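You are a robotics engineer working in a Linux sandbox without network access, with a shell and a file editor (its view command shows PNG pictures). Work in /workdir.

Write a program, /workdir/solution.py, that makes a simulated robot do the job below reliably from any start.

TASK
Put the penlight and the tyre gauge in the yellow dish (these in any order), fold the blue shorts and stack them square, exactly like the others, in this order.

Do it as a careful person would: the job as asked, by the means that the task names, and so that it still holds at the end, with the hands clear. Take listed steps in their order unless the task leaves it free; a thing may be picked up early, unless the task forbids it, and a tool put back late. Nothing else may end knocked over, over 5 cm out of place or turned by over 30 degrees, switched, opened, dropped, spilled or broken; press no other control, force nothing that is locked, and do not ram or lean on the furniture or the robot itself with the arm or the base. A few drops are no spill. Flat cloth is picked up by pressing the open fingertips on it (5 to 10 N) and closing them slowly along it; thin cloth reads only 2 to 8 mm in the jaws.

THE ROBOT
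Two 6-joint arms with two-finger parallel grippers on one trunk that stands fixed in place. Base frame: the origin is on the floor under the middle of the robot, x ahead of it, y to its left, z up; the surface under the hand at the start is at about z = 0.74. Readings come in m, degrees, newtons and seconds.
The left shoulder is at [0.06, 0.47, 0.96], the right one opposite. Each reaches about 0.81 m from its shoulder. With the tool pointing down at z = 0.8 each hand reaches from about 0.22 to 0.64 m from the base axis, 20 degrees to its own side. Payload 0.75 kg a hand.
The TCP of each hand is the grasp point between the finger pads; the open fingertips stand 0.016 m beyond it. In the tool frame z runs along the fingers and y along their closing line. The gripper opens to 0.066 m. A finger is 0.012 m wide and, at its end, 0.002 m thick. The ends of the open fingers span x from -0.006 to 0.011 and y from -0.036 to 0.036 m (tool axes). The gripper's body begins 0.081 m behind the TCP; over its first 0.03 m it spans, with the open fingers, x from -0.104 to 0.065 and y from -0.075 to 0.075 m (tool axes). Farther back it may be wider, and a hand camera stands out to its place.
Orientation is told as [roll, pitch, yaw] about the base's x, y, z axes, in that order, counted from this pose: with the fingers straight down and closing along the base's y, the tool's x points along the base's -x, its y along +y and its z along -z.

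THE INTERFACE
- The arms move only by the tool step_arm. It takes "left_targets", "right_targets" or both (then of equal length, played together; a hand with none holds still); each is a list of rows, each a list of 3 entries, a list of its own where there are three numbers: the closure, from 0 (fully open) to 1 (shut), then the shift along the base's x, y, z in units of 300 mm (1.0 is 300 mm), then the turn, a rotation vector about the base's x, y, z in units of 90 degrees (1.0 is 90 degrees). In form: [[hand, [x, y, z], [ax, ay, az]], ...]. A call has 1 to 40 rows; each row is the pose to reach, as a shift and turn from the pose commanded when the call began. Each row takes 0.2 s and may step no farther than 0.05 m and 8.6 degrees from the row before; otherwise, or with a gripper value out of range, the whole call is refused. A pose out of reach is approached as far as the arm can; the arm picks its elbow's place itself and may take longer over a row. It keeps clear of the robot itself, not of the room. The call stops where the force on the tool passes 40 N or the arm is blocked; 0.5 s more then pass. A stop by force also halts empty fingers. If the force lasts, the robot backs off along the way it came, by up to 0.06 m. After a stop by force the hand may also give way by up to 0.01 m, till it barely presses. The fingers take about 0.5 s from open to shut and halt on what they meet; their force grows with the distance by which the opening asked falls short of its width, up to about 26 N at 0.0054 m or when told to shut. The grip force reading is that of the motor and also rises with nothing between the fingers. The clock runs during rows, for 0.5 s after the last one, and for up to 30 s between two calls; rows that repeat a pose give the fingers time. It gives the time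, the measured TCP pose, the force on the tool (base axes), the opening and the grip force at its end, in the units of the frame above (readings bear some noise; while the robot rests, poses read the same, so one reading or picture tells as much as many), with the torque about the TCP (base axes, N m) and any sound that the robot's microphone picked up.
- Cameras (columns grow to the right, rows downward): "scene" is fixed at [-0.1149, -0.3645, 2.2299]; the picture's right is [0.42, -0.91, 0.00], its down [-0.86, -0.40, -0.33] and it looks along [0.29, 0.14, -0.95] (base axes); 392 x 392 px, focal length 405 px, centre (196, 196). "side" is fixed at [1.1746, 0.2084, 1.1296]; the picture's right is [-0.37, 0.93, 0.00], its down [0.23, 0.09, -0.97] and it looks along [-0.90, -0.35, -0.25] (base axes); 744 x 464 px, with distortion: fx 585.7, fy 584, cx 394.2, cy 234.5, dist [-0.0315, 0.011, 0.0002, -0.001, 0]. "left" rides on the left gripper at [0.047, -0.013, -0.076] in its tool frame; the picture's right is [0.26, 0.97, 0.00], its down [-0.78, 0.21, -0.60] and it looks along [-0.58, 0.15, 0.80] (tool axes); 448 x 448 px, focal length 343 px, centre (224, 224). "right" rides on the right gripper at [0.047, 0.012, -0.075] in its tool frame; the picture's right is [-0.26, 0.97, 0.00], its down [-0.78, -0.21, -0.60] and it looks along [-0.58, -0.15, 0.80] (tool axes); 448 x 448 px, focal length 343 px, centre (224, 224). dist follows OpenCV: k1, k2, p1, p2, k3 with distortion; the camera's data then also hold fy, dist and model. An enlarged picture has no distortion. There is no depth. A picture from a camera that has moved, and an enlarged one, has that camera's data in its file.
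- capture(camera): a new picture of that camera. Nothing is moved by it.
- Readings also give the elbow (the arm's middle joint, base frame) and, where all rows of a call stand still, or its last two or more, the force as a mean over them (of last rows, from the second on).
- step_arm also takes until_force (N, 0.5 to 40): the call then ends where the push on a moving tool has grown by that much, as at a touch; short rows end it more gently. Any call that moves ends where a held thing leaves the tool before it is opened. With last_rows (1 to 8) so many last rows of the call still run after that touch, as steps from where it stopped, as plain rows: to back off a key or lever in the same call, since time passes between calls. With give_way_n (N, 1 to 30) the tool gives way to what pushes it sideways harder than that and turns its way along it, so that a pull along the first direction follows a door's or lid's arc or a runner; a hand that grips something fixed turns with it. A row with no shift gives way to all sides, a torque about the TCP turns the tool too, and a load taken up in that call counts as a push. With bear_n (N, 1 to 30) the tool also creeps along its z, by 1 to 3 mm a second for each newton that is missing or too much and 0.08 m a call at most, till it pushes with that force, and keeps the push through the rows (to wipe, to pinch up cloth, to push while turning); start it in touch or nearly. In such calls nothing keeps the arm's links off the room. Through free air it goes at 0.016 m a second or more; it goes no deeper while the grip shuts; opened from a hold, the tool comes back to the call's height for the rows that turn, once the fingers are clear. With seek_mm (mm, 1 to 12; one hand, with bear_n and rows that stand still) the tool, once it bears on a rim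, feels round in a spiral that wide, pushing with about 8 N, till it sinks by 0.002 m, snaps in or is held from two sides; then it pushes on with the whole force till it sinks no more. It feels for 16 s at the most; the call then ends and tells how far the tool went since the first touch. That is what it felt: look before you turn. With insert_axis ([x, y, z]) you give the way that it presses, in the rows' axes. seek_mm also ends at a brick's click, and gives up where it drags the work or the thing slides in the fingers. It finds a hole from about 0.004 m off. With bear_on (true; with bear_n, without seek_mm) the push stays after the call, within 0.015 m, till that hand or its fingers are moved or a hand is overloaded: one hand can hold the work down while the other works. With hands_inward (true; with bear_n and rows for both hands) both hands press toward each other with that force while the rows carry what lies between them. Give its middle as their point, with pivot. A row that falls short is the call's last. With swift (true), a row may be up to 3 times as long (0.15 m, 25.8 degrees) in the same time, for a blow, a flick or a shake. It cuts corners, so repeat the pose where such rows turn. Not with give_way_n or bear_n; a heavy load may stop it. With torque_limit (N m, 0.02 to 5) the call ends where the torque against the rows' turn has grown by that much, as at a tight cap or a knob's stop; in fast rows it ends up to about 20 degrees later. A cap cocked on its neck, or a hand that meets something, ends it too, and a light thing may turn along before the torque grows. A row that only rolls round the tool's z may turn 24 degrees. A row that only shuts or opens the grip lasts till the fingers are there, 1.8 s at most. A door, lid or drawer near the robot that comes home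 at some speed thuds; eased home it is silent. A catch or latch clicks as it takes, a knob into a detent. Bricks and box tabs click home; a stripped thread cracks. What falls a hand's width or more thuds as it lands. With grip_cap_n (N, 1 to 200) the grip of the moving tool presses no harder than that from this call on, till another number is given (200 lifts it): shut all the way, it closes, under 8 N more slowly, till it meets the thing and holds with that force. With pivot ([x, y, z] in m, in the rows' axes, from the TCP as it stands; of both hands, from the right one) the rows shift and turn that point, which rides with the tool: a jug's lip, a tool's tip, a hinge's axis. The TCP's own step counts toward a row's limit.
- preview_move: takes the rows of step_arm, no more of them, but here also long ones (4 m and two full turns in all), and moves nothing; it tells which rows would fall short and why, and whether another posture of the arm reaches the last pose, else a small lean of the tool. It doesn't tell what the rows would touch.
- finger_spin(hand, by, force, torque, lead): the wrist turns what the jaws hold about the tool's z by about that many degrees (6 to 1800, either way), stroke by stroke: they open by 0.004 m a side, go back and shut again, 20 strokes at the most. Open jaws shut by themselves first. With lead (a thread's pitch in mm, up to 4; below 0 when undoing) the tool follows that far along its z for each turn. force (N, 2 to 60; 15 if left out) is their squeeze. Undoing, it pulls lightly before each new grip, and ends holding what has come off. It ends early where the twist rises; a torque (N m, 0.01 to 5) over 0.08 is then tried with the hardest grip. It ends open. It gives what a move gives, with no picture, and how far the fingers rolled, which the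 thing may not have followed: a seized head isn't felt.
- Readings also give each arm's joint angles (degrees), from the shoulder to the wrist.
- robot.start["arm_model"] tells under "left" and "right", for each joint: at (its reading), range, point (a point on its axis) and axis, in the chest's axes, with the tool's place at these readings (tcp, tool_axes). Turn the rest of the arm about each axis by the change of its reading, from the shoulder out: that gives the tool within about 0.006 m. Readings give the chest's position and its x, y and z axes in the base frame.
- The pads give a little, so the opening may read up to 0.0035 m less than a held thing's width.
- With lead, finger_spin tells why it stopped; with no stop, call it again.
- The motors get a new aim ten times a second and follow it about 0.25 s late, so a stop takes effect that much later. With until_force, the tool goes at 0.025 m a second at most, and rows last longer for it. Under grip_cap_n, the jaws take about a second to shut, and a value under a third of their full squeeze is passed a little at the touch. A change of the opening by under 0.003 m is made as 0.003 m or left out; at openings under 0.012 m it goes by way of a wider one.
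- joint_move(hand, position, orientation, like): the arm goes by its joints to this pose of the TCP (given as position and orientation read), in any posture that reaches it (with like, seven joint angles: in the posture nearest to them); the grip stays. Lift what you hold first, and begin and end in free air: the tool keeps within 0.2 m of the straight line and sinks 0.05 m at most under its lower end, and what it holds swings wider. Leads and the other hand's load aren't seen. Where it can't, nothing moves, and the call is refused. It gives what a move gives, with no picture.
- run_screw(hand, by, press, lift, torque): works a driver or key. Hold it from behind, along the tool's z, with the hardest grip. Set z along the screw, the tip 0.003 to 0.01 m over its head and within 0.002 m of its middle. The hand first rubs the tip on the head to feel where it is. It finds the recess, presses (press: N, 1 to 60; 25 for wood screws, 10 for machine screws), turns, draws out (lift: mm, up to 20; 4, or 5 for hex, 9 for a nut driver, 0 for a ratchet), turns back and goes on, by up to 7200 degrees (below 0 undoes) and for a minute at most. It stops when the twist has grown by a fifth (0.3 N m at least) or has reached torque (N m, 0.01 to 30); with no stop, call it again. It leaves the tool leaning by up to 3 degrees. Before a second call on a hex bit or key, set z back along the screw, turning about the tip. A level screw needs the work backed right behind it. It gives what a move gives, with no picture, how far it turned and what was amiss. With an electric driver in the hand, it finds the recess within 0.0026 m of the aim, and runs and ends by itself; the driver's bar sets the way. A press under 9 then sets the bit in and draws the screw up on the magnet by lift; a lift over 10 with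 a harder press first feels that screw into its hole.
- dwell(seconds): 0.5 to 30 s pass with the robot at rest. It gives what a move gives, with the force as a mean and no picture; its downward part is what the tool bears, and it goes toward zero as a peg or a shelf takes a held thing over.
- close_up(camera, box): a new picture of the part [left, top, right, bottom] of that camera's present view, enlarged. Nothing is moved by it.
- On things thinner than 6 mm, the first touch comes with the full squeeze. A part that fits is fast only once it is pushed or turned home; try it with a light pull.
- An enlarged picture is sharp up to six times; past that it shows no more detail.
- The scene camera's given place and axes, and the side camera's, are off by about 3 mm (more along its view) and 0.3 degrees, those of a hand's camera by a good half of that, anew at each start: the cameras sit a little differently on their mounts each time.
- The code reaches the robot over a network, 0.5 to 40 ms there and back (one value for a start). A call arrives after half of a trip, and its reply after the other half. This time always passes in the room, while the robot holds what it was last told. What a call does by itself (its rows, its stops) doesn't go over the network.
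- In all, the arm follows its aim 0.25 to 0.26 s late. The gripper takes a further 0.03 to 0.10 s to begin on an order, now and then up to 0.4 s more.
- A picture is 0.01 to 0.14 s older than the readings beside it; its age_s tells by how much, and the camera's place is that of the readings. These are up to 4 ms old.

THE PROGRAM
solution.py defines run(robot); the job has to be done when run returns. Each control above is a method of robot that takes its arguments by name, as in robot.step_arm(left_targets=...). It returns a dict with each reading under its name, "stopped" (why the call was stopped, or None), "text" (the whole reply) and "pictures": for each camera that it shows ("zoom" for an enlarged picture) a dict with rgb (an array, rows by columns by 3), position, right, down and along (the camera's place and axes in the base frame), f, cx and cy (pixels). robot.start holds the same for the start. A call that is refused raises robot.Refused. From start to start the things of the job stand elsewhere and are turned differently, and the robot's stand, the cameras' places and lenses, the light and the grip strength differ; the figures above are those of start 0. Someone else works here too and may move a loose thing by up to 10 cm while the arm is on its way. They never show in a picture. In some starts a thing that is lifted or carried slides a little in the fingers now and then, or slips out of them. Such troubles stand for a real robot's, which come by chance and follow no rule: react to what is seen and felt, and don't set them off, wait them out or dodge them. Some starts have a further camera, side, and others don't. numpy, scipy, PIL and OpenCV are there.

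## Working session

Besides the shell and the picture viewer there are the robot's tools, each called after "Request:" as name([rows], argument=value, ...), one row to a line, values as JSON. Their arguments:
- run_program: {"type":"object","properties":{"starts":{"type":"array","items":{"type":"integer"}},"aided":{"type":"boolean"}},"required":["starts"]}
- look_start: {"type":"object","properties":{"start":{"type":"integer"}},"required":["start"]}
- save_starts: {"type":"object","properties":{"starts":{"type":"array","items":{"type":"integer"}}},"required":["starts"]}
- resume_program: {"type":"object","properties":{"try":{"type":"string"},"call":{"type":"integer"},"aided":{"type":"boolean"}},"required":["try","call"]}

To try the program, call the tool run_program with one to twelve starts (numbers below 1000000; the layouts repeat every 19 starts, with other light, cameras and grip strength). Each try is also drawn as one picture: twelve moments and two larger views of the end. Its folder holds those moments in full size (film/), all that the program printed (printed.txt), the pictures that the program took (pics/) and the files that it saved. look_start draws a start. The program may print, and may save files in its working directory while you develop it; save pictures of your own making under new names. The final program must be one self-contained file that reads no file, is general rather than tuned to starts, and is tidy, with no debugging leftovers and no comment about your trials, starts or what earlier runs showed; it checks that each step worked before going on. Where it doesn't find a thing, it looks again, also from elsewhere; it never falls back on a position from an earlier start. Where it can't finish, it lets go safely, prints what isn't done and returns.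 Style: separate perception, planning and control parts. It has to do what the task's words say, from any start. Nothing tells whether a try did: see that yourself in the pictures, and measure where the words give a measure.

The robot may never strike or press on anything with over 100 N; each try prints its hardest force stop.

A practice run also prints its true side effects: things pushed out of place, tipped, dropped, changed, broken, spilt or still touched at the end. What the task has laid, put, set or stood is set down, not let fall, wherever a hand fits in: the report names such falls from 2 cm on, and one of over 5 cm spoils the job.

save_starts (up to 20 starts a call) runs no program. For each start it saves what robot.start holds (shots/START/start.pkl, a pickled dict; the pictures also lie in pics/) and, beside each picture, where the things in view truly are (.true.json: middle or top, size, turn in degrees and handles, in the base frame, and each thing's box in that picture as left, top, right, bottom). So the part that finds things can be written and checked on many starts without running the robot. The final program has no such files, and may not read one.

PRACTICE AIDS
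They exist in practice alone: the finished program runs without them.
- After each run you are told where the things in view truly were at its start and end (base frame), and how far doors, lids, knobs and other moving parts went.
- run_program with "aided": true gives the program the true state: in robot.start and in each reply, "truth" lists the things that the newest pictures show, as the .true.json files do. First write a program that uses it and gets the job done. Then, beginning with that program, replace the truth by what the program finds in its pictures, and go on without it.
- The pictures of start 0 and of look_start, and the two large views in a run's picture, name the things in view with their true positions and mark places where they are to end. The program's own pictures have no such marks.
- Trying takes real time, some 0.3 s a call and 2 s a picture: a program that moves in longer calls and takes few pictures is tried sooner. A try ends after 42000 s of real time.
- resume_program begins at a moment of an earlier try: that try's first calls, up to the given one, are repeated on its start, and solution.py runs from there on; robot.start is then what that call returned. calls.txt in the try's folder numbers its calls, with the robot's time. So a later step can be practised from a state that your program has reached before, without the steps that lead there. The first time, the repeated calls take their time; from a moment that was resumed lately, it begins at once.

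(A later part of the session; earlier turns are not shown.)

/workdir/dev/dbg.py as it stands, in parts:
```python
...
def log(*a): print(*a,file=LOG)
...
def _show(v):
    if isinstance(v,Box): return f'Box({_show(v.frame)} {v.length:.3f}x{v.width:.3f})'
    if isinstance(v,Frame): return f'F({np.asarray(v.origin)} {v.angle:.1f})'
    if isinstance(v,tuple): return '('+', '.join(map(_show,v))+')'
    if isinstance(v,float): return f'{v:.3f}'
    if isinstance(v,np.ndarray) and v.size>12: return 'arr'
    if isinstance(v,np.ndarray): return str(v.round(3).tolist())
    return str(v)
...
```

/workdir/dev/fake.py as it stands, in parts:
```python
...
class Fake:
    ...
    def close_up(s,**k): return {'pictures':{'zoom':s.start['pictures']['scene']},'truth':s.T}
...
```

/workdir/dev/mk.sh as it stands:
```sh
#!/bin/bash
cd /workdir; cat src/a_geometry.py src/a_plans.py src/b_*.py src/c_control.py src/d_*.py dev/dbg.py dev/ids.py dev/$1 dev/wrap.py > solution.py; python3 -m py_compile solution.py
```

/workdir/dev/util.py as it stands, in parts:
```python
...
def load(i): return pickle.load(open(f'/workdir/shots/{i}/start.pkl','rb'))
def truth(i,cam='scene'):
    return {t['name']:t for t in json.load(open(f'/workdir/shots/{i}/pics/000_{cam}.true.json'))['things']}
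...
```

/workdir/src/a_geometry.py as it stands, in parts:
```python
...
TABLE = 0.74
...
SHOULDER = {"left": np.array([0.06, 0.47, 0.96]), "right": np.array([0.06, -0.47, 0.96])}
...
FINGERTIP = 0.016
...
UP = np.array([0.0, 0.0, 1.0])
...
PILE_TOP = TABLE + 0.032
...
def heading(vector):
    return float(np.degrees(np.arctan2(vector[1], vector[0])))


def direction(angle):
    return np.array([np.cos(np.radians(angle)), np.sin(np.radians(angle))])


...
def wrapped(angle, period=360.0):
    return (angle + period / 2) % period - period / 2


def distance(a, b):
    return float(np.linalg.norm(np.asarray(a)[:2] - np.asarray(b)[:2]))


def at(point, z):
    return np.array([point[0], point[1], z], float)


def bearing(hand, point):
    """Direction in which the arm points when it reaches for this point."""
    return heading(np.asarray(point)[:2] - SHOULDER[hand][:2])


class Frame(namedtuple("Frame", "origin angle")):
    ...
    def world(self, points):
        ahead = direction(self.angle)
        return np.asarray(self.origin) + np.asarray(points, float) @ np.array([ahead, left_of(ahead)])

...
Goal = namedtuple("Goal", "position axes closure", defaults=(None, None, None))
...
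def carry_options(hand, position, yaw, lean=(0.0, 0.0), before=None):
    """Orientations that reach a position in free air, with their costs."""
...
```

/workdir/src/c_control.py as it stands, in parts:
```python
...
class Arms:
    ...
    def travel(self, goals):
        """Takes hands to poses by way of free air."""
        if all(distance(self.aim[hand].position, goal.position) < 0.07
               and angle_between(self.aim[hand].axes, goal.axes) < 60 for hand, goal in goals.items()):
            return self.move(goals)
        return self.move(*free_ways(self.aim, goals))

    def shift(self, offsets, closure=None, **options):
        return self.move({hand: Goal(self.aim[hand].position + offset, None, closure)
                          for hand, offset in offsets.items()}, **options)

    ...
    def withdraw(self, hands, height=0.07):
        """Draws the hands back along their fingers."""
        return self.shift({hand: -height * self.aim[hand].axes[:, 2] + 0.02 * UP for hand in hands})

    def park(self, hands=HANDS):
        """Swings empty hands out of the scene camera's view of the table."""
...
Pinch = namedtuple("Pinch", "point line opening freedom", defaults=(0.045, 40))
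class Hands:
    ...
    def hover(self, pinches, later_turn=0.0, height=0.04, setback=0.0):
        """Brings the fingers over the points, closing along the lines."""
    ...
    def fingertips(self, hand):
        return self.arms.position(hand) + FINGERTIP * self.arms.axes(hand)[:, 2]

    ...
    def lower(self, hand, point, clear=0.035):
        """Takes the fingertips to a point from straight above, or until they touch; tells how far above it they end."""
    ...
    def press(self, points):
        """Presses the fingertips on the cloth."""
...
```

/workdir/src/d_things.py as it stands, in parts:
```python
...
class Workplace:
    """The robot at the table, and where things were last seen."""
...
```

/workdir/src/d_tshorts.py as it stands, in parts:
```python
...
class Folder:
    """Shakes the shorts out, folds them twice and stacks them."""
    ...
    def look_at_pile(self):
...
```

View /workdir/view/a.png

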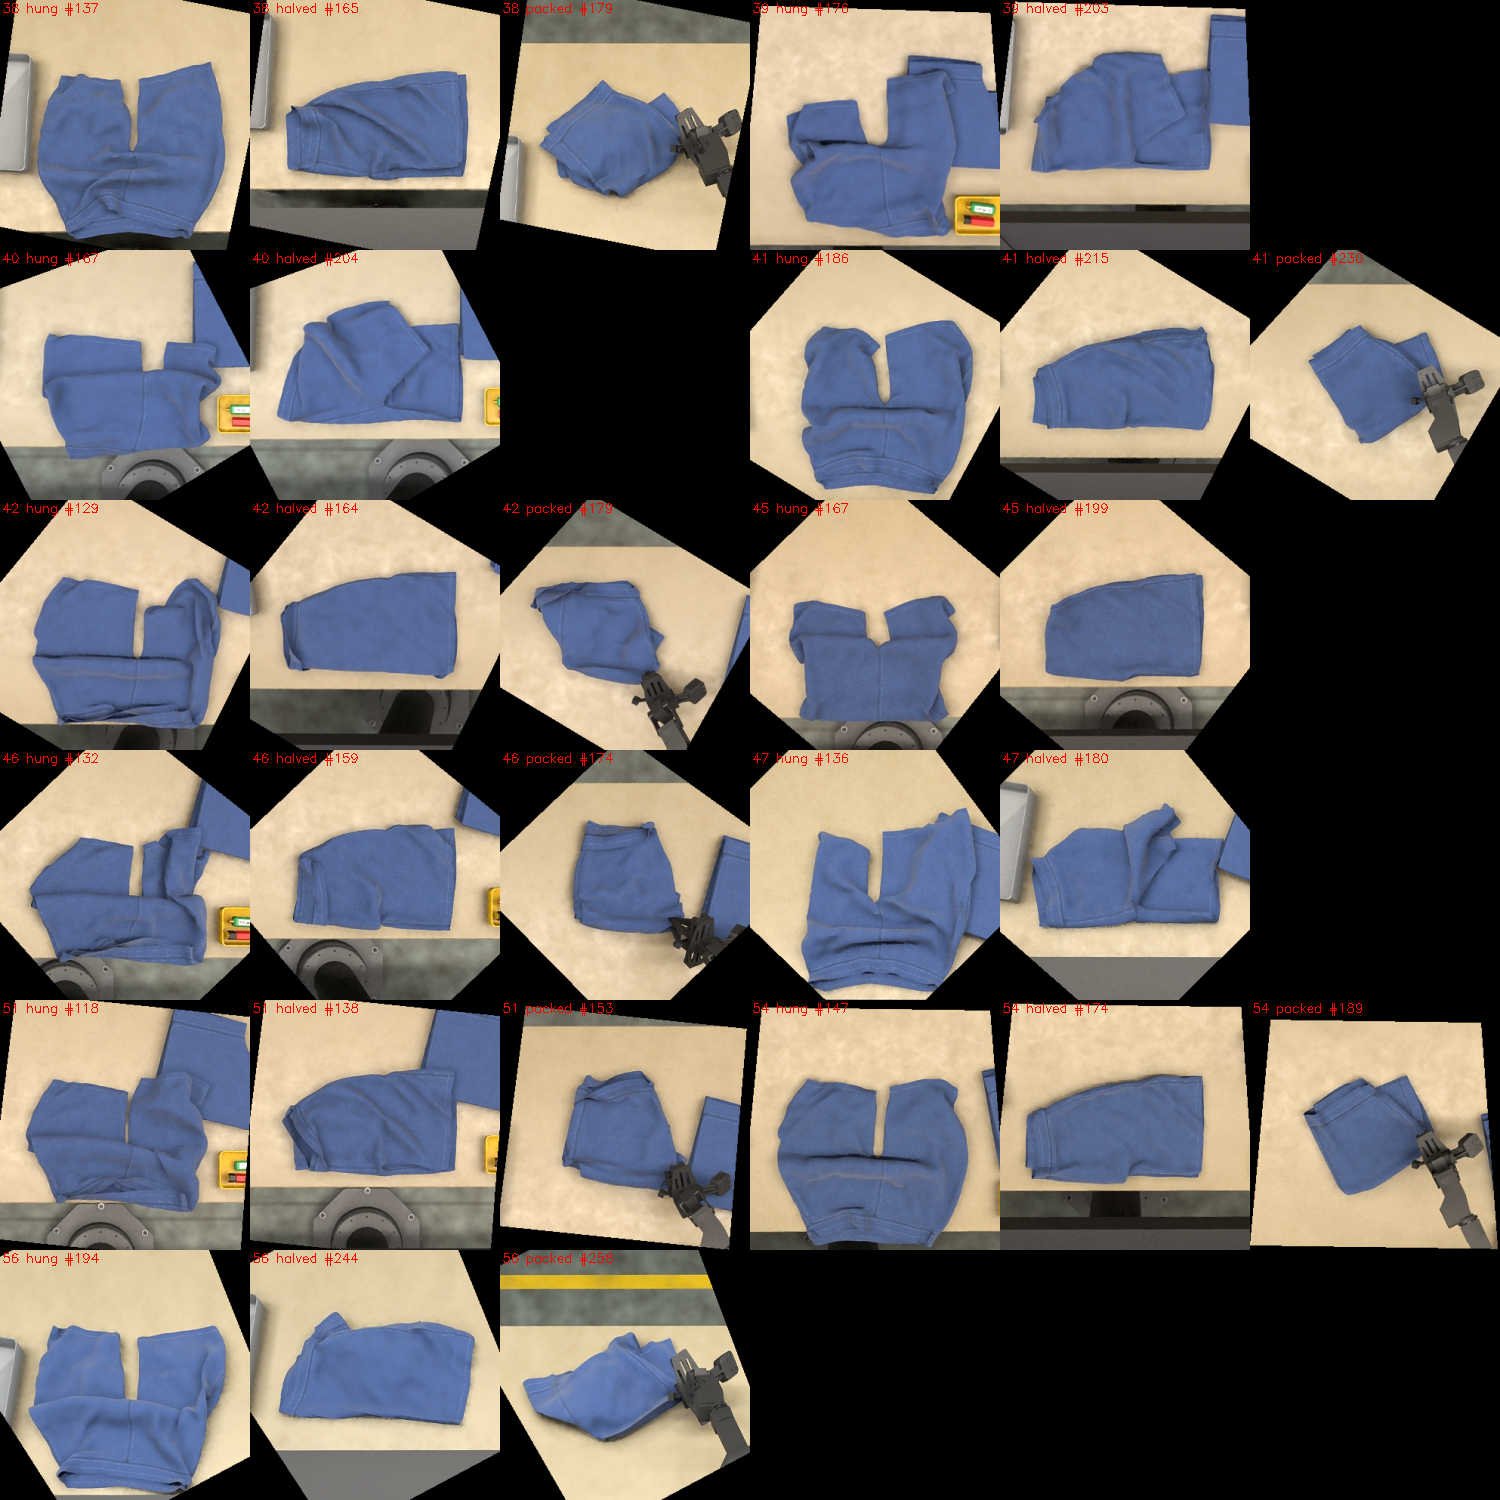

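```bash
cd /workdir; for s in 39 40 47 54 41; do echo == $s; awk '/STAGE hung/,/STAGE halved/' runs/022_start$s/log.txt | grep -E "inner_hem|pinch<take_hems|shut<pinch|take_hems \||stretch<halve|press<take_hems" | cut -c1-170 | tail -14; done; python3 dev/stages.py 022_start39,022_start40,022_start47,022_start54 300 5 hung:right:-3 hung:right:-2 hung:right:-1 hung:left:-1 line:scene:0
```

```text
== 39
#152 [196.9 rt947] hover<take_hems | r [ 0.598 -0.043  0.796] e[ -4  -7 -10] F[-5 -4  2] o0.0661 g0 y30 t43
   = inner_hem_corners [[0.612, 0.009], [0.651, -0.058]]
#154 [198.3 rt956] press<take_hems | r [ 0.614 -0.026  0.763] e[ 7 -1 24] F[-6 -6 17] o0.0661 g0 y31 t46
#166 [212.6 rt1058] shut<pinch | l [0.286 0.112 0.758] e[ 4 11  3] F[-2  1 17] o0.0041 g33 y-20 t2 | r [ 0.284 -0.171  0.757] e[1 0 6] F[-2  0 15] o0.0038 g33 y19 t1
   = inner_hem_corners [[0.575, 0.01], [0.603, -0.068]]
#177 [236.5 rt1283] hover<take_hems | r [ 0.559 -0.035  0.807] e[-4 -2  0] F[-2 -4  0] o0.0658 g0 y25 t36
   = inner_hem_corners None
#179 [237.8 rt1291] press<take_hems | r [ 0.566 -0.029  0.763] e[ 1  3 20] F[-5 -5 13] o0.0658 g0 y26 t38
#184 [243.1 rt1337] hover<take_hems | r [ 0.559 -0.031  0.805] e[-3 -2 -2] F[-5 -6  0] o0.0655 g0 y5 t36
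   = inner_hem_corners None
#187 [246.7 rt1373] shut<pinch | r [ 0.568 -0.027  0.761] e[ 5  2 19] F[ 1 -1  9] o0.002 g33 y5 t38
#188 [247.8 rt1388] pinch<take_hems | r [ 0.558 -0.035  0.762] e[ -3  -5 -20] F[ 6  6 -1] o0.002 g33 y6 t35
#193 [258.9 rt1519] shut<pinch | l [ 0.274 -0.035  0.759] e[ 1 -2  8] F[ 0  0 13] o0.0032 g33 y-0 t1
#197 [264.5 rt1575] stretch<halve | l [0.446 0.291 1.082] e[ -4 -19  -9] F[  3 -12   1] o0.0032 g33 y-92 t2 | r [ 0.442 -0.07   1.069] e[ -8  24 -20] F[ 5 18  2] o0.002 g
== 40
#170 [228.4 rt1065] hover<take_hems | r [ 0.589 -0.137  0.774] e[ -9  -7 -34] F[ 5  4 -2] o0.0661 g0 y-3 t25
   = inner_hem_corners [[0.602, -0.092], [0.618, -0.157]]
#172 [229.8 rt1081] press<take_hems | r [ 0.596 -0.121  0.762] e[ 5 -2 16] F[-6 -4 18] o0.0661 g0 y-2 t29
#176 [233.9 rt1120] hover<take_hems | r [ 0.579 -0.129  0.787] e[ -6  -4 -22] F[-3 -2  0] o0.0661 g0 y-1 t22
   = inner_hem_corners [[0.597, -0.094], [0.609, -0.139]]
#178 [235.4 rt1129] press<take_hems | r [ 0.589 -0.115  0.762] e[ 5 -2 15] F[-6 -5 17] o0.0661 g0 y-1 t25
#182 [239.7 rt1170] hover<take_hems | r [ 0.571 -0.122  0.776] e[ -7  -5 -33] F[ 5  4 -1] o0.0661 g0 y-1 t21
   = inner_hem_corners [[0.577, -0.094], [0.606, -0.116]]
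#185 [246.6 rt1236] shut<pinch | r [ 0.581 -0.103  0.761] e[ 8 -2 14] F[ 2 -1 18] o0.0028 g12 y-1 t25
#186 [247.6 rt1246] pinch<take_hems | r [ 0.565 -0.111  0.761] e[ -1  -5 -22] F[5 4 2] o0.0025 g11 y-1 t23
#192 [260.3 rt1383] shut<pinch | l [ 0.343 -0.055  0.762] e[ 1 -2 12] F[-1  2 12] o0.002 g26 y0 t17
#196 [266.2 rt1444] stretch<halve | l [0.54  0.193 1.066] e[  3  -7 -24] F[ 6 -5  2] o0.002 g26 y-90 t17 | r [ 0.539 -0.199  1.06 ] e[  2   5 -30] F[7 6 1] o0.0022 g31 y-
#197 [266.9 rt1450] stretch<halve | l [0.538 0.201 1.066] e[  1 -11 -24] F[ 6 -7  1] o0.002 g26 y-90 t17 | r [ 0.538 -0.208  1.06 ] e[  1   8 -29] F[6 7 0] o0.0022 g32 y-
#198 [267.7 rt1455] stretch<halve | l [0.536 0.207 1.067] e[ -1 -16 -23] F[  6 -10   1] o0.002 g26 y-91 t18 | r [ 0.535 -0.214  1.061] e[ -2  15 -29] F[ 6 11  1] o0.0022 
== 47
#146 [186.4 rt847] press<take_hems | r [ 0.611 -0.044  0.764] e[ 1  1 24] F[-6 -5 16] o0.0656 g0 y10 t41
#150 [190.5 rt892] hover<take_hems | r [ 0.601 -0.063  0.765] e[ -5 -12 -40] F[5 3 4] o0.0656 g0 y10 t41
   = inner_hem_corners [[0.619, -0.036], [0.619, -0.097]]
#152 [191.9 rt910] press<take_hems | r [ 0.605 -0.058  0.762] e[10  1 20] F[-5 -6 22] o0.0656 g0 y9 t46
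#157 [196.7 rt960] hover<take_hems | r [ 0.588 -0.076  0.778] e[ -4 -10 -28] F[-5 -4  1] o0.0659 g0 y1 t34
   = inner_hem_corners [[0.649, -0.064], [0.625, -0.121]]
#159 [197.5 rt968] hover<take_hems | r [ 0.602 -0.1    0.772] e[ -8  -8 -35] F[2 2 0] o0.0659 g0 y-1 t33
   = inner_hem_corners [[0.613, -0.084], [0.625, -0.106]]
#162 [201.3 rt1018] shut<pinch | r [ 0.609 -0.086  0.761] e[11  3 17] F[-3  1 23] o0.0081 g26 y-1 t38
#163 [202.7 rt1036] pinch<take_hems | r [ 0.593 -0.1    0.761] e[  1  -6 -20] F[6 4 8] o0.0035 g29 y-1 t35
#168 [213.5 rt1170] shut<pinch | l [ 0.254 -0.056  0.761] e[ 3  0 10] F[ 1  3 15] o0.0027 g33 y-1 t1
#172 [219.3 rt1238] stretch<halve | l [0.451 0.303 1.08 ] e[  1   1 -11] F[ 3 -3  1] o0.0027 g32 y-91 t1 | r [ 0.447 -0.101  1.042] e[ -3   0 -47] F[6 7 1] o0.0032 g29 y-
#173 [220.1 rt1244] stretch<halve | l [0.452 0.312 1.075] e[  2  -2 -18] F[ 4 -5  1] o0.0027 g32 y-91 t2 | r [ 0.446 -0.111  1.041] e[ -4   2 -47] F[5 8 2] o0.0032 g30 y-
#174 [220.8 rt1251] stretch<halve | l [0.451 0.318 1.075] e[  1  -9 -18] F[  6 -10   0] o0.0027 g32 y-92 t2 | r [ 0.443 -0.118  1.042] e[ -7   7 -45] F[ 5 12  1] o0.0032 
== 54
   = inner_hem_corners [[0.607, -0.061], [0.619, -0.099]]
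#148 [183.3 rt744] hover<take_hems | r [ 0.583 -0.09   0.799] e[-4 -8 -9] F[-5 -5  0] o0.066 g0 y12 t30
   = inner_hem_corners [[0.615, -0.07], [0.621, -0.112]]
#150 [184.7 rt755] press<take_hems | r [ 0.597 -0.086  0.761] e[ 2  0 17] F[-6 -4 15] o0.0657 g0 y11 t33
#154 [189.4 rt800] hover<take_hems | r [ 0.59  -0.1    0.796] e[ -2  -9 -11] F[-5 -4  1] o0.0657 g0 y1 t31
   = inner_hem_corners [[0.615, -0.104], [0.618, -0.115]]
#157 [193.3 rt839] shut<pinch | r [ 0.597 -0.101  0.759] e[ 5  1 14] F[-2 -2 15] o0.0036 g24 y0 t33
#158 [194.3 rt853] pinch<take_hems | r [ 0.586 -0.114  0.76 ] e[ -5  -5 -22] F[5 6 2] o0.0036 g24 y1 t31
#163 [208.3 rt1021] shut<pinch | l [ 0.273 -0.052  0.758] e[5 6 7] F[-2  3 10] o0.0075 g6 y-1 t1
#168 [215.0 rt1124] stretch<halve | l [0.45  0.174 1.067] e[  0  -5 -24] F[  7 -11   1] o0.0038 g24 y-92 t2 | r [ 0.45  -0.22   1.065] e[  0   6 -24] F[ 5 10  1] o0.0035 
== 41
   = inner_hem_corners [[0.629, -0.044], [0.629, -0.082]]
#187 [231.3 rt693] hover<take_hems | r [ 0.599 -0.072  0.797] e[-2 -8 -9] F[-4 -3  2] o0.0658 g0 y5 t39
   = inner_hem_corners [[0.628, -0.034], [0.637, -0.076]]
#189 [232.6 rt701] press<take_hems | r [ 0.611 -0.056  0.76 ] e[ 4 -6 20] F[-6 -7 12] o0.066 g1 y5 t41
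#194 [237.3 rt737] hover<take_hems | r [ 0.593 -0.06   0.762] e[-12  -4 -45] F[ 6  7 -2] o0.066 g0 y10 t37
   = inner_hem_corners [[0.623, -0.058], [0.623, -0.069]]
#197 [241.1 rt783] shut<pinch | r [ 0.609 -0.055  0.76 ] e[ 6  7 18] F[-3 -5 16] o0.0036 g33 y10 t42
#198 [242.1 rt796] pinch<take_hems | r [ 0.591 -0.065  0.761] e[ -3   1 -20] F[6 5 5] o0.0036 g33 y10 t39
#203 [252.6 rt925] shut<pinch | l [ 0.275 -0.056  0.761] e[ 3  1 10] F[-1  3 17] o0.0036 g27 y-1 t1
#207 [257.7 rt990] stretch<halve | l [0.451 0.14  1.062] e[  1  -2 -29] F[ 6 -7  2] o0.0034 g27 y-91 t8 | r [ 0.449 -0.255  1.06 ] e[ -1   7 -29] F[7 4 1] o0.0034 g33 y-8
#208 [258.4 rt997] stretch<halve | l [0.45  0.15  1.064] e[  0  -4 -27] F[ 6 -8  2] o0.0034 g27 y-91 t8 | r [ 0.447 -0.264  1.061] e[ -3  10 -28] F[6 6 1] o0.0034 g33 y-8
#209 [259.1 rt1004] stretch<halve | l [0.446 0.155 1.064] e[ -4 -11 -27] F[  6 -12   1] o0.0034 g28 y-92 t8 | r [ 0.445 -0.27   1.06 ] e[ -5  16 -29] F[ 6 10  1] o0.0034 
```

View /workdir/view/a.png

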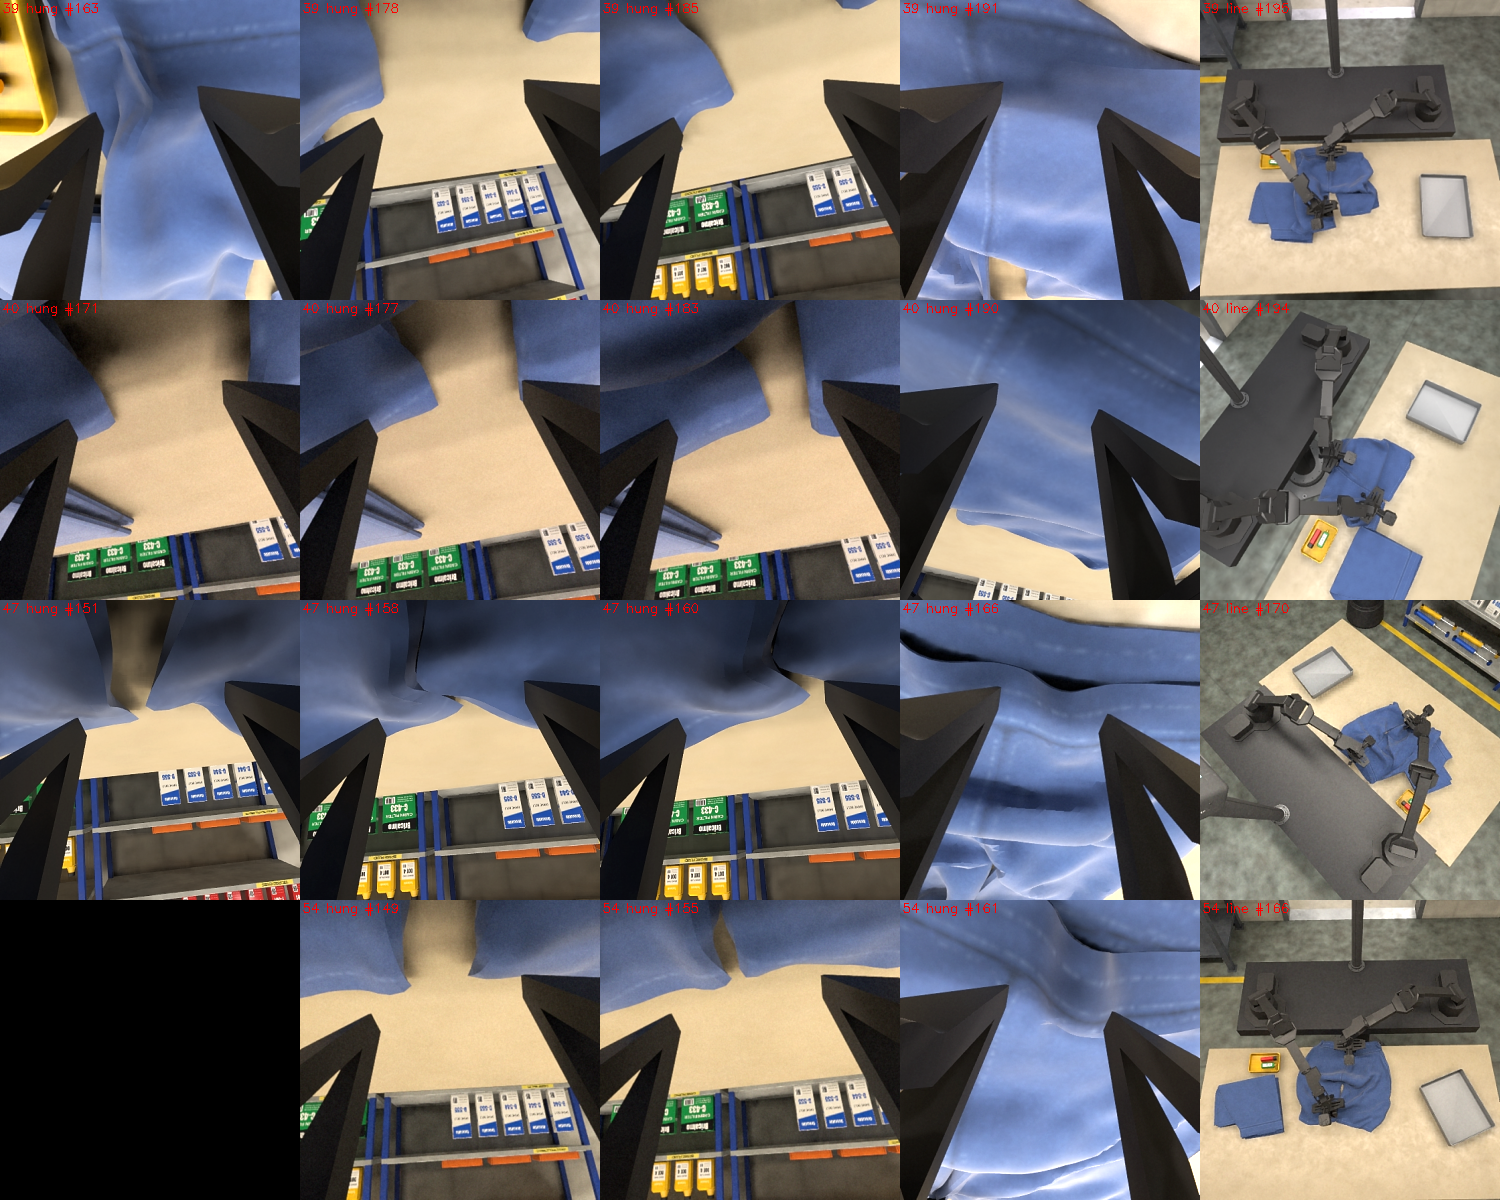

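```bash
cd /workdir; python3 dev/stages.py 022_start41,022_start46,022_start51,022_start54 370 4 packed:zoom:0 packed:zoom:1; ls runs/022_start54 runs/022_start54/film; cat runs/022_start54/printed.txt | tail -20; awk '/STAGE halved/,0' runs/022_start54/log.txt | cut -c1-250
```

```text
runs/022_start54:
calls.txt
film
film.png
log.txt
pics
printed.txt
solution.py

runs/022_start54/film:
00_0s.png
01_6s.png
02_30s.png
03_52s.png
04_75s.png
05_98s.png
06_116s.png
07_124s.png
08_162s.png
09_193s.png
10_226s.png
11_271s.png
STAGE halved
#174 close_up scene cloth [[0.522, -0.238, 0.749], [0.51, -0.241, 0.742], [0.427, 0.208, 0.742], [0.431, 0.204, 0.767]] neck [0.275, 0.208, 0.767] open 0.48 top 0.781
   = fit_garment (F([0.265 0.235] -91.6), 0.006)
#175 [232.1 rt1209] hover<fold_across | l [ 0.286 -0.02   0.807] e[ 1 10 -5] F[-1  4  1] o0.0559 g0 y-1 t11 | r [ 0.498 -0.046  0.804] e[ -1 -10  -9] F[-3 -4  1] o0.0566 g0 y-1 t11
#176 capture left
#177 capture right
#178 [234.0 rt1230] press<pinch | l [ 0.29  -0.03   0.759] e[5 8 5] F[-2  6 12] o0.0554 g0 y-1 t12 | r [ 0.505 -0.034  0.762] e[ 5 -5 11] F[-5 -6 15] o0.0555 g0 y-1 t13
#179 [239.5 rt1342] shut<pinch | l [ 0.29  -0.035  0.76 ] e[5 3 6] F[ 0  0 13] o0.0075 g19 y-1 t12 | r [ 0.504 -0.032  0.762] e[ 4 -4 10] F[ 3  4 17] o0.0081 g11 y-1 t13
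#180 [240.4 rt1361] pinch<fold_across | l [ 0.285 -0.017  0.763] e[  0  13 -25] F[ 2 -5 -1] o0.007 g18 y-2 t11 | r [ 0.494 -0.044  0.763] e[ -5  -8 -25] F[6 8 0] o0.0078 g10 y-1 t11
#181 [241.4 rt1378] tighten<pinch | r [ 0.493 -0.045  0.763] e[ -6  -9 -25] F[6 8 2] o0.0072 g18 y-1 t11
#182 [245.5 rt1437] fold_across<main | l [0.486 0.079 1.042] e[  1   5 -18] F[-2  3 -4] o0.0065 g17 y-90 t18 | r [ 0.489 -0.143  1.029] e[  3  -3 -31] F[ 3  4 -1] o0.0059 g15 y-89 t7
#183 [246.2 rt1449] stretch<fold_across | l [0.486 0.081 1.03 ] e[  0  -4 -31] F[  6 -10   1] o0.0065 g17 y-90 t17 | r [ 0.483 -0.148  1.03 ] e[ -3   4 -29] F[ 6 11  1] o0.0059 g15 y-88 t6
#184 [250.7 rt1514] fold_across<main | l [0.388 0.056 0.768] e[ 2  1 -4] F[  4 -12   5] o0.0072 g18 y-90 t11 | r [ 0.387 -0.176  0.769] e[ 2 -2 -3] F[ 6 11  7] o0.0049 g24 y-89 t9
STAGE packed (Frame(origin=array([ 0.386, -0.06 ]), angle=0.0), 0.1147581151814546, {'left': np.float64(-90.0), 'right': np.float64(-90.0)})
   = plan_tow (F([ 0.46  -0.004] 27.4), [[0.6, -0.333], [0.593, -0.45], [0.545, -0.558], [0.444, -0.629]])
#185 [252.9 rt1541] tow<main | l [ 0.473 -0.002  0.771] e[-3  6 -1] F[-4  3  5] o0.0062 g16 y-63 t15 | r [ 0.575 -0.21   0.77 ] e[-6  2 -2] F[-8  1  4] o0.0044 g24 y-62 t9
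#186 [254.3 rt1554] release<tow | l [ 0.473 -0.003  0.772] e[-2  6  0] F[-2  2  0] o0.0452 g0 y-63 t15
#187 [255.3 rt1564] withdraw<release | l [0.462 0.013 0.818] e[  0  13 -32] F[ 4 -5  0] o0.0452 g0 y-62 t13
#188 [260.8 rt1605] park<tow | l [0.115 0.739 0.99 ] e[  5   9 -10] F[2 2 0] o0.0452 g0 y45 t1
#189 close_up scene cloth [[0.738, -0.148, 0.741], [0.756, -0.13, 0.745], [0.74, -0.015, 0.742], [0.738, -0.042, 0.765]] neck [0.663, 0.107, 0.772] open 0.3 top 0.782
#190 [261.8 rt1613] tow<main | r [ 0.572 -0.223  0.786] e[-10 -10 -37] F[ 0  1 -3] o0.0042 g24 y-62 t6
#191 [262.5 rt1618] tow<main | r [ 0.578 -0.215  0.822] e[-11 -10 -37] F[ 0  1 -3] o0.0042 g24 y-62 t6
#192 [266.7 rt1652] tow<main | r [ 0.45  -0.628  0.8  ] e[ 6  1 -7] F[7 3 8] o0.0049 g24 y-77 t2
#193 [267.6 rt1661] release<tow | r [ 0.444 -0.634  0.799] e[ 0 -5 -8] F[2 0 1] o0.0449 g0 y-78 t2
#194 [268.6 rt1667] withdraw<release | r [ 0.438 -0.632  0.865] e[ -6  -3 -22] F[ 0 -1 -3] o0.0449 g0 y-78 t4
#195 [271.3 rt1669] park<tow | r [ 0.112 -0.74   0.991] e[  2 -10  -9] F[ 1 -3 -1] o0.0449 g0 y-44 t1
#196 close_up scene cloth [[0.631, -0.574, 0.774], [0.642, -0.576, 0.781], [0.649, -0.465, 0.774], [0.642, -0.491, 0.797]] neck [0.598, -0.333, 0.77] open 0.29 top 0.811
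STAGE towed Frame(origin=array([ 0.386, -0.394]), angle=np.float64(11.037979632570057))
#197 capture side
```

View /workdir/view/a.png

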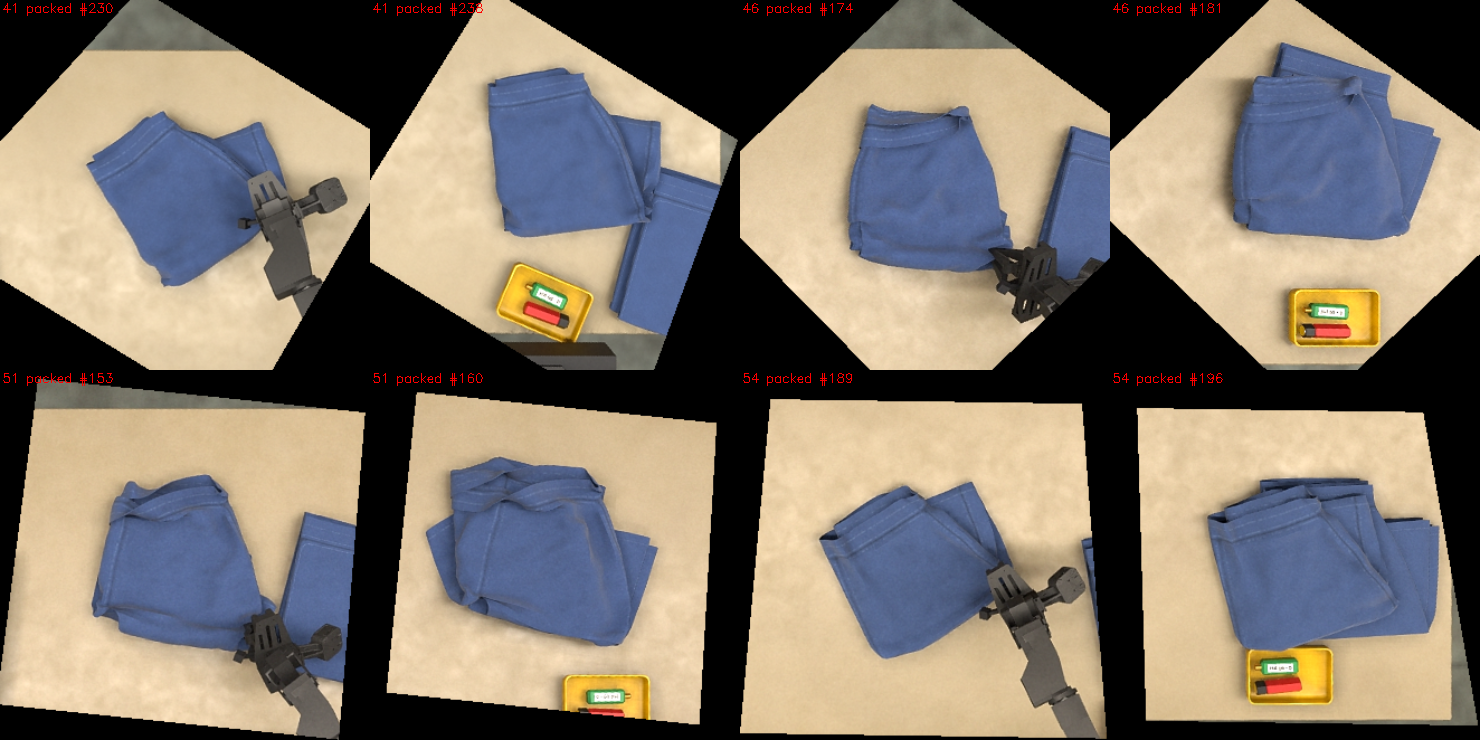

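```bash
cd /workdir; cat > /tmp/q.py <<'E'
import json,glob,numpy as np
for s in range(19):
    T={}
    for f in glob.glob(f'shots/{s}/pics/*.true.json'):
        for t in json.load(open(f))['things']:
            T.setdefault(t['name'],[])
            if not any(u.get('centre')==t.get('centre') and u.get('top')==t.get('top') for u in T[t['name']]): T[t['name']].append(t)
    if s in(1,):
        for k,v in T.items(): print(k,[{a:b for a,b in t.items() if a!='box'} for t in v])
    d=T.get('yellow dish inside',[{}])[0]; tr=T['grey laundry tray'][0]
    print(s,'dish',d.get('top'),d.get('yaw'),'tray',tr['centre'][:2],tr['yaw'],[ (k,v[0].get('centre'),v[0].get('yaw')) for k,v in T.items() if k not in('yellow dish inside','grey laundry tray','penlight','tyre gauge','blue shorts')])
E
python3 /tmp/q.py; cat dev/ids.py; cat dev/util.py | head -40; python3 -c "
import pickle;print(pickle.load(open('/workdir/dev/piles.pkl','rb')))" | head -c 1500
```

```text
0 dish [0.32, -0.67, 0.744] -90.0 tray [0.542, 0.109] -1.0 []
penlight [{'name': 'penlight', 'centre': [0.301, 0.319, 0.751], 'size': [0.08, 0.025, 0.022], 'yaw': 115.0, 'tilt': 0, 'foot_top_z': [0.74, 0.762]}]
yellow dish inside [{'name': 'yellow dish inside', 'top': [0.27, -0.32, 0.744], 'size': [0.134, 0.084], 'yaw': -90.0}]
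tyre gauge [{'name': 'tyre gauge', 'centre': [0.29, 0.574, 0.749], 'size': [0.077, 0.026, 0.018], 'yaw': 156.0, 'tilt': 0, 'foot_top_z': [0.74, 0.758]}]
blue shorts [{'name': 'blue shorts', 'centre': [0.513, 0.505, 0.777], 'corners': [[0.41, 0.565, 0.745], [0.434, 0.416, 0.777], [0.66, 0.459, 0.746], [0.641, 0.579, 0.747]], 'top_z': 0.859, 'own_corners': [[0.5, 0.46, 0.745], [0.63, 0.462, 0.745], [0.635, 0.566, 0.75], [0.488, 0.6, 0.746]], 'lies_open': 0.18, 'neck': [0.59, 0.521, 0.745]}]
grey laundry tray [{'name': 'grey laundry tray', 'centre': [0.534, 0.51, 0.762], 'size': [0.3, 0.23, 0.045], 'yaw': -3.0, 'tilt': 0, 'foot_top_z': [0.74, 0.785]}]
yellow dish [{'name': 'yellow dish', 'centre': [0.27, -0.32, 0.752], 'size': [0.15, 0.1, 0.025], 'yaw': -90.0, 'tilt': 0, 'foot_top_z': [0.74, 0.765]}]
folded blue shorts [{'name': 'folded blue shorts', 'centre': [0.534, -0.274, 0.764], 'size': [0.317, 0.278, 0.016], 'yaw': -92.0, 'tilt': 0, 'foot_top_z': [0.756, 0.772]}, {'name': 'folded blue shorts', 'centre': [0.525, -0.272, 0.748], 'size': [0.317, 0.278, 0.016], 'yaw': -95.0, 'tilt': 0, 'foot_top_z': [0.737, 0.758]}]
1 dish [0.27, -0.32, 0.744] -90.0 tray [0.534, 0.51] -3.0 [('yellow dish', [0.27, -0.32, 0.752], -90.0), ('folded blue shorts', [0.534, -0.274, 0.764], -92.0)]
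2 dish [0.42, -0.37, 0.744] -90.0 tray [0.665, 0.421] -2.0 []
3 dish [0.27, -0.52, 0.744] -90.0 tray [0.509, 0.257] 10.0 []
IDS={405.3: 0, 307.9: 1, 344.2: 2, 273.0: 3, 291.2: 4, 346.9: 5, 303.9: 6, 283.8: 7, 267.1: 8, 300.0: 9, 302.7: 10, 312.3: 11, 274.3: 12, 330.0: 13, 273.8: 14, 272.1: 15, 279.9: 16, 412.6: 17, 278.9: 18}
import pickle,json,numpy as np,cv2
from PIL import Image
def load(i): return pickle.load(open(f'/workdir/shots/{i}/start.pkl','rb'))
def truth(i,cam='scene'):
    return {t['name']:t for t in json.load(open(f'/workdir/shots/{i}/pics/000_{cam}.true.json'))['things']}
def project(p,P):
    d=np.asarray(P,float)-np.asarray(p['position'])
    z=d@np.asarray(p['along']); x=d@np.asarray(p['right'])/z; y=d@np.asarray(p['down'])/z
    if p.get('dist') is not None:
        k1,k2,p1,p2,k3=p['dist']; r=x*x+y*y; k=1+k1*r+k2*r*r+k3*r**3
        x,y=x*k+2*p1*x*y+p2*(r+2*x*x),y*k+p1*(r+2*y*y)+2*p2*x*y
    return np.stack([p['cx']+p['f']*x,p['cy']+p.get('fy',p['f'])*y],-1)
def ortho(p,x0=0.1,x1=1.1,y0=-1.0,y1=0.8,res=0.004,z=0.74):
    xs=np.arange(x1,x0,-res);ys=np.arange(y1,y0,-res)
    X,Y=np.meshgrid(xs,ys,indexing='ij')
    uv=project(p,np.stack([X,Y,np.full_like(X,z)],-1)).astype(np.float32)-0.5
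    return cv2.remap(p['rgb'],uv[...,0],uv[...,1],cv2.INTER_CUBIC)
def grid(ims,n):
    H=max(i.shape[0] for i in ims);W=max(i.shape[1] for i in ims)
    ims=[np.pad(i,((0,H-i.shape[0]),(0,W-i.shape[1]),(0,0))) for i in ims]
    while len(ims)%n: ims.append(ims[0]*0)
    return np.vstack([np.hstack(ims[r*n:r*n+n]) for r in range(len(ims)//n)])
def save(im,name): Image.fromarray(im).save(f'/workdir/view/{name}.png')
def pic(path):
    p=json.load(open(path[:-4]+'.json')); p={k:(np.array(v) if isinstance(v,list) else v) for k,v in p.items()}
    p['rgb']=np.array(Image.open(path).convert('RGB')); return p
def back(p,uv,z):
    uv=np.asarray(uv,float); d=p['along']+((uv[...,0:1]-p['cx'])/p['f'])*p['right']+((uv[...,1:2]-p['cy'])/p['f'])*p['down']
    return p['position']+d*((z-p['position'][2])/d[...,2:3])
{0: (array([ 0.52800561, -0.4783517 ]), np.float64(-4.012895409327655)), 1: (array([ 0.41457714, -0.098899  ]), np.float64(-3.1523785006765195)), 2: (array([ 0.54264137, -0.22768083]), np.float64(0.12049922254050216)), 3: (array([ 0.40210212, -0.40992016]), np.float64(-3.4569936847095732)), 4: (array([ 0.59459419, -0.27963974]), np.float64(-13.665101749854955)), 5: (array([ 0.31699647, -0.22254259]), np.float64(23.99958352334508)), 6: (array([ 0.43402357, -0.38375622]), np.float64(2.349880369837905)), 7: (array([ 0.4576761 , -0.38686686]), np.float64(-3.9920824298902176)), 8: (array([ 0.63628347, -0.20478468]), np.float64(-15.232153191376625)), 9: (array([ 0.41269058, -0.1437808 ]), np.float64(-19.22996141988739)), 10: (array([ 0.46651562, -0.38507173]), np.float64(-0.7330268498797352)), 11: (array([ 0.4197222, -0.3557365]), np.float64(-18.533991898250832)), 12: (array([ 0.44533662, -0.26236877]), np.float64(6.171759555467986)), 13: (array([ 0.58354472, -0.11027857]), np.float64(-13.5947013954152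)), 14: (array([ 0.40946673, -0.37383655]), np.float64(4.398109536687599)), 15: (array([ 0.47401893, -0.29264941]), np.float64(9.268968042194643)), 16: (array([ 0.39765653, -0.40216313]), np.float64(11.392615778559644)), 17: (array([ 0.45794796, -0.30863215]), np.float64(-8.02612812017523)), 18: (array([ 0.53416302, -0.45648419]), np.float64(-19.22358161515416))}Traceback (most recent call last):
  File "/tmp/q.py", line 10, in <module>
    d=T.get('yellow dish inside',[{}])[0]; tr=T['grey laundry tray'][0]
                                              ~^^^^^^^^^^^^^^^^^^^^^
KeyError: 'grey laundry tray'
```

```bash
cd /workdir; cat > /tmp/q.py <<'E'
import json,glob,numpy as np,pickle
P=pickle.load(open('/workdir/dev/piles.pkl','rb')); L={}
for s in range(19):
    T={}
    for f in glob.glob(f'shots/{s}/pics/*.true.json')+[g for k in (19,38) for g in glob.glob(f'runs/*_start{s+k}/pics/*.true.json')[:3]]:
        for t in json.load(open(f))['things']:
            T.setdefault(t['name'],[])
            if not any(u.get('centre')==t.get('centre') and u.get('top')==t.get('top') for u in T[t['name']]): T[t['name']].append(t)
    d=T.get('yellow dish inside',[{}])[0]; tr=T.get('grey laundry tray',[{'centre':[0,0],'yaw':0}])[0]
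    print(s,'dish',d.get('top'),d.get('yaw'),'tray',tr['centre'][:2],tr['yaw'],'pile',P[s][0].round(3),round(P[s][1]),[(u['centre'][:2],u['yaw']) for u in T.get('folded blue shorts',[])])
E
python3 /tmp/q.py; cat dev/ft13.py dev/fake.py | head -90
```

```text
0 dish [0.32, -0.67, 0.744] -90.0 tray [0.542, 0.109] -1.0 pile [ 0.528 -0.478] -4 []
1 dish [0.27, -0.32, 0.744] -90.0 tray [0.534, 0.51] -3.0 pile [ 0.415 -0.099] -3 [([0.534, -0.274], -92.0), ([0.525, -0.272], -95.0)]
2 dish [0.42, -0.37, 0.744] -90.0 tray [0.665, 0.421] -2.0 pile [ 0.543 -0.228] 0 []
3 dish [0.27, -0.52, 0.744] -90.0 tray [0.509, 0.257] 10.0 pile [ 0.402 -0.41 ] -3 []
4 dish [0.37, -0.42, 0.744] -90.0 tray [0, 0] 0 pile [ 0.595 -0.28 ] -14 []
5 dish [0.27, -0.42, 0.744] -90.0 tray [0.489, 0.472] 1.0 pile [ 0.317 -0.223] 24 [([0.504, -0.313], -65.0)]
6 dish [0.27, -0.52, 0.744] -90.0 tray [0.485, 0.27] 1.0 pile [ 0.434 -0.384] 2 []
7 dish [0.37, -0.52, 0.744] -90.0 tray [0.621, 0.298] -12.0 pile [ 0.458 -0.387] -4 []
8 dish [0.42, -0.37, 0.744] -90.0 tray [0, 0] 0 pile [ 0.636 -0.205] -15 []
9 dish [0.27, -0.42, 0.744] -90.0 tray [0.497, 0.476] -9.0 pile [ 0.413 -0.144] -19 []
10 dish [0.37, -0.52, 0.744] -90.0 tray [0.579, 0.371] -7.0 pile [ 0.467 -0.385] -1 []
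11 dish [0.27, -0.57, 0.744] -90.0 tray [0.516, 0.306] -9.0 pile [ 0.42  -0.356] -19 []
12 dish [0.32, -0.47, 0.744] -90.0 tray [0.577, 0.402] -14.0 pile [ 0.445 -0.262] 6 []
13 dish [0.42, -0.37, 0.744] -90.0 tray [0, 0] 0 pile [ 0.584 -0.11 ] -14 []
14 dish [0.32, -0.57, 0.744] -90.0 tray [0.498, 0.209] 19.0 pile [ 0.409 -0.374] 4 []
15 dish [0.37, -0.42, 0.744] -90.0 tray [0.614, 0.466] 1.0 pile [ 0.474 -0.293] 9 []
16 dish [0.32, -0.47, 0.744] -90.0 tray [0.566, 0.334] 23.0 pile [ 0.398 -0.402] 11 []
17 dish [0.32, -0.57, 0.744] -90.0 tray [0.56, 0.226] 2.0 pile [ 0.458 -0.309] -8 []
18 dish [0.27, -0.62, 0.744] -90.0 tray [0.469, 0.269] -6.0 pile [ 0.534 -0.456] -19 []
exec(open('/workdir/dev/fake.py').read())
import pickle; PILES=pickle.load(open('/workdir/dev/piles.pkl','rb'))
TR={2:(.665,.421,-2),4:(.6,.48,8),8:(.64,.48,0),13:(.645,.47,-6)}
for i in range(19):
    f=Fake(i); r=Spy(f); log('=====',i); T=truth(i); w=Workplace(r); w.last_seen['dish']=np.array(T['yellow dish inside']['top'][:2])
    t=T.get('grey laundry tray'); t=(*t['centre'][:2],t['yaw']) if t else TR[i]; tray=Box(Frame(np.array(t[:2]),t[2]),.3,.23); g=tray_aside(w.table,tray)
    if g is not None: tray=tray._replace(frame=Frame(g,t[2]))
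    w.tray=tray; F=Folder(w); F.pile=Frame(*PILES[i]); F.pile_edge=F.pile.world(FOLDED)[:,1].max(); a=w.arms
    tip_near=lambda v,p:Tip(p,None,1)
    c=None
    try:
        F.pinch_tip('left',Tip(tray.frame.world((-0.05,0.105)),np.array([0,-1.]),1),0.747,0.026,t[2]+90,10)
        F.second_corner=lambda:Tip(a.position('left')[:2]+(0.115,-0.075),direction(160),1); w.hands.stretch=lambda l:{0.38:0.335,0.45:0.41,0.28:0.245}[l]
        F.spread_waistband(); w.hands.span=lambda:0.33
        F.hems_from_above=lambda g:g.world([(0,.015),(0,-.015)]); inner_hem_corners=lambda v,c,g:None; run_end=lambda v,m,s,way,l:{0.08:0.056,0.15:0.1,0.18:0.137}[l]
        F.take_centre_line(); c=F.halve(); F.look_at_halved=lambda c:(None,None,Frame(c+(-0.135,0.22),-90.),0)
        x=F.fold_across(c); F.tow(*x); e=''
    except Exception as ex: import traceback; e=repr(ex)+str([l.name for l in traceback.extract_tb(ex.__traceback__)][1:3])
    print(i,round(f.t),g,round(F.middle(),2),c,e)
# kinematic stand-in for the robot: checks that solution.py's rows are legal and reachable
import sys,copy,json,os
sys.path.insert(0,'/workdir/dev'); from util import load,truth,pic
os.makedirs('/tmp/fk',exist_ok=True); os.chdir('/tmp/fk')
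exec(open('/workdir/solution.py').read())
class Fake:
    class Refused(Exception): pass
    def __init__(s,i):
        s.start=load(i); s.T=list({**truth(i,'side'),**truth(i)}.values()); s.start['truth']=s.T; s.r=dict(s.start); s.t=0
        s.c={h:(np.array(s.r[h+'_position']),Rotation.from_euler('xyz',s.r[h+'_orientation'],degrees=True).as_matrix()@DOWN) for h in HANDS}
    def step_arm(s,**k):
        c0=dict(s.c); n=len(k.get('left_targets') or k['right_targets']); assert n<=40; worst={}
        for i in range(n):
            for h in HANDS:
                if h+'_targets' not in k: continue
                g,d,w=k[h+'_targets'][i]; p=c0[h][0]+0.3*np.array(d); R=Rotation.from_rotvec(np.array(w)*np.pi/2).as_matrix()@c0[h][1]
                assert np.linalg.norm(p-s.c[h][0])<0.0501 and angle_between(R,s.c[h][1])<8.6
                s.c[h]=(p,R); worst[h]=min(worst.get(h,99),float(posture(h,p,R).slack))
                s.r[h+'_opening']=max(0.003,0.066*(1-g)); s.r[h+'_grip_force']=25.; s.r[h+'_position']=p; s.r[h+'_orientation']=Rotation.from_matrix(R@DOWN).as_euler('xyz',degrees=True); s.r[h+'_contact_force']=[0,-10*SIDE[h],12]
            worst['gap']=min(worst.get('gap',99),1000*float(clearance(s.c['left'][0],s.c['left'][1][None],s.c['right'][0],s.c['right'][1][None])[0,0]))
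        s.t+=0.2*n+0.5; bad={a:round(b) for a,b in worst.items() if b<0}
        return {**s.r,'clock':s.t,'stopped':None,'text':f'BAD {bad}' if bad else 'clock'}
    def capture(s,camera): return {'pictures':s.start['pictures'],'truth':s.T}
    def close_up(s,**k): return {'pictures':{'zoom':s.start['pictures']['scene']},'truth':s.T}
    def put(s,A,B,C,D,N):
        t=next(t for t in s.T if t['name']=='blue shorts'); t['own_corners']=[list(x) for x in (A,B,C,D)]; t['neck']=list(N)
    def parked(s):
        for h in HANDS: s.c[h]=(np.array([0.24,0.45*SIDE[h],1.0]),tool_axes(0.)); s.r[h+'_position']=s.c[h][0]; s.r[h+'_orientation']=[0,0,0]; s.start[h+'_position']=s.c[h][0]
        return s
```

```bash
cd /workdir
cat > dev/e15.py <<'E'
def pieces(r,f):
    f.arms.park(); f.look_at_pile()
    v=r._r.close_up(camera='scene',box=[0,0,*f.cameras.scene['rgb'].shape[1::-1]])
    log('PILE',_show(f.pile),[(t['centre'],t['yaw']) for t in v['truth'] if t['name']=='folded blue shorts'])
def poke(f,contact,way,length):
    a=f.arms; p0=at(contact-0.035*way,TABLE+0.007); p1=at(contact+length*way,TABLE+0.007)
    far=max((p0,p1),key=lambda p:distance(p,SHOULDER['right']))
    yaw=wrapped(heading(way)-bearing('right',far),180)+bearing('right',far)
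    ax,c=carry_options('right',far+0.04*UP,yaw); ax=ax[np.argmin(c)]
    a.travel({'right':Goal(p0+0.06*UP-FINGERTIP*ax[:,2],ax,1.0)})
    f.hands.lower('right',p0)
    a.shift({'right':p1-p0},step=0.025); log('TIP',f.hands.fingertips('right'),'from',contact,'way',way)
    a.shift({'right':at(-0.02*way,0)}); a.withdraw(['right'])
def main(r):
    w=Workplace(r); w.last_seen['dish']=np.array(r.truth['yellow dish inside']['top'][:2]); f=Folder(w); a=w.arms; h=w.hands
    pieces(r,f)
    for force,d in ((5,(-0.04,0.11)),(10,(-0.06,0.11))):
        p=at(f.pile.world((0.04,-0.07)),PILE_TOP)
        h.hover({'right':Pinch(p,f.pile.angle+90,0.03,40)}); h.PRESS=force; h.press({'right':p}); t0=h.fingertips('right')
        a.shift({'right':at(d,0)},step=0.025,bear_n=force); log('DRAG',t0,h.fingertips('right')); a.withdraw(['right']); pieces(r,f)
    poke(f,f.pile.world((0.10,0)),direction(f.pile.angle-90),0.12); pieces(r,f)
    poke(f,f.pile.world((0.0,-0.09)),direction(f.pile.angle),0.07); pieces(r,f)
    poke(f,f.pile.world((0.17,-0.297)),direction(f.pile.angle+95),0.10); pieces(r,f)
E
dev/mk.sh e15.py
```

```text
(no output)
```

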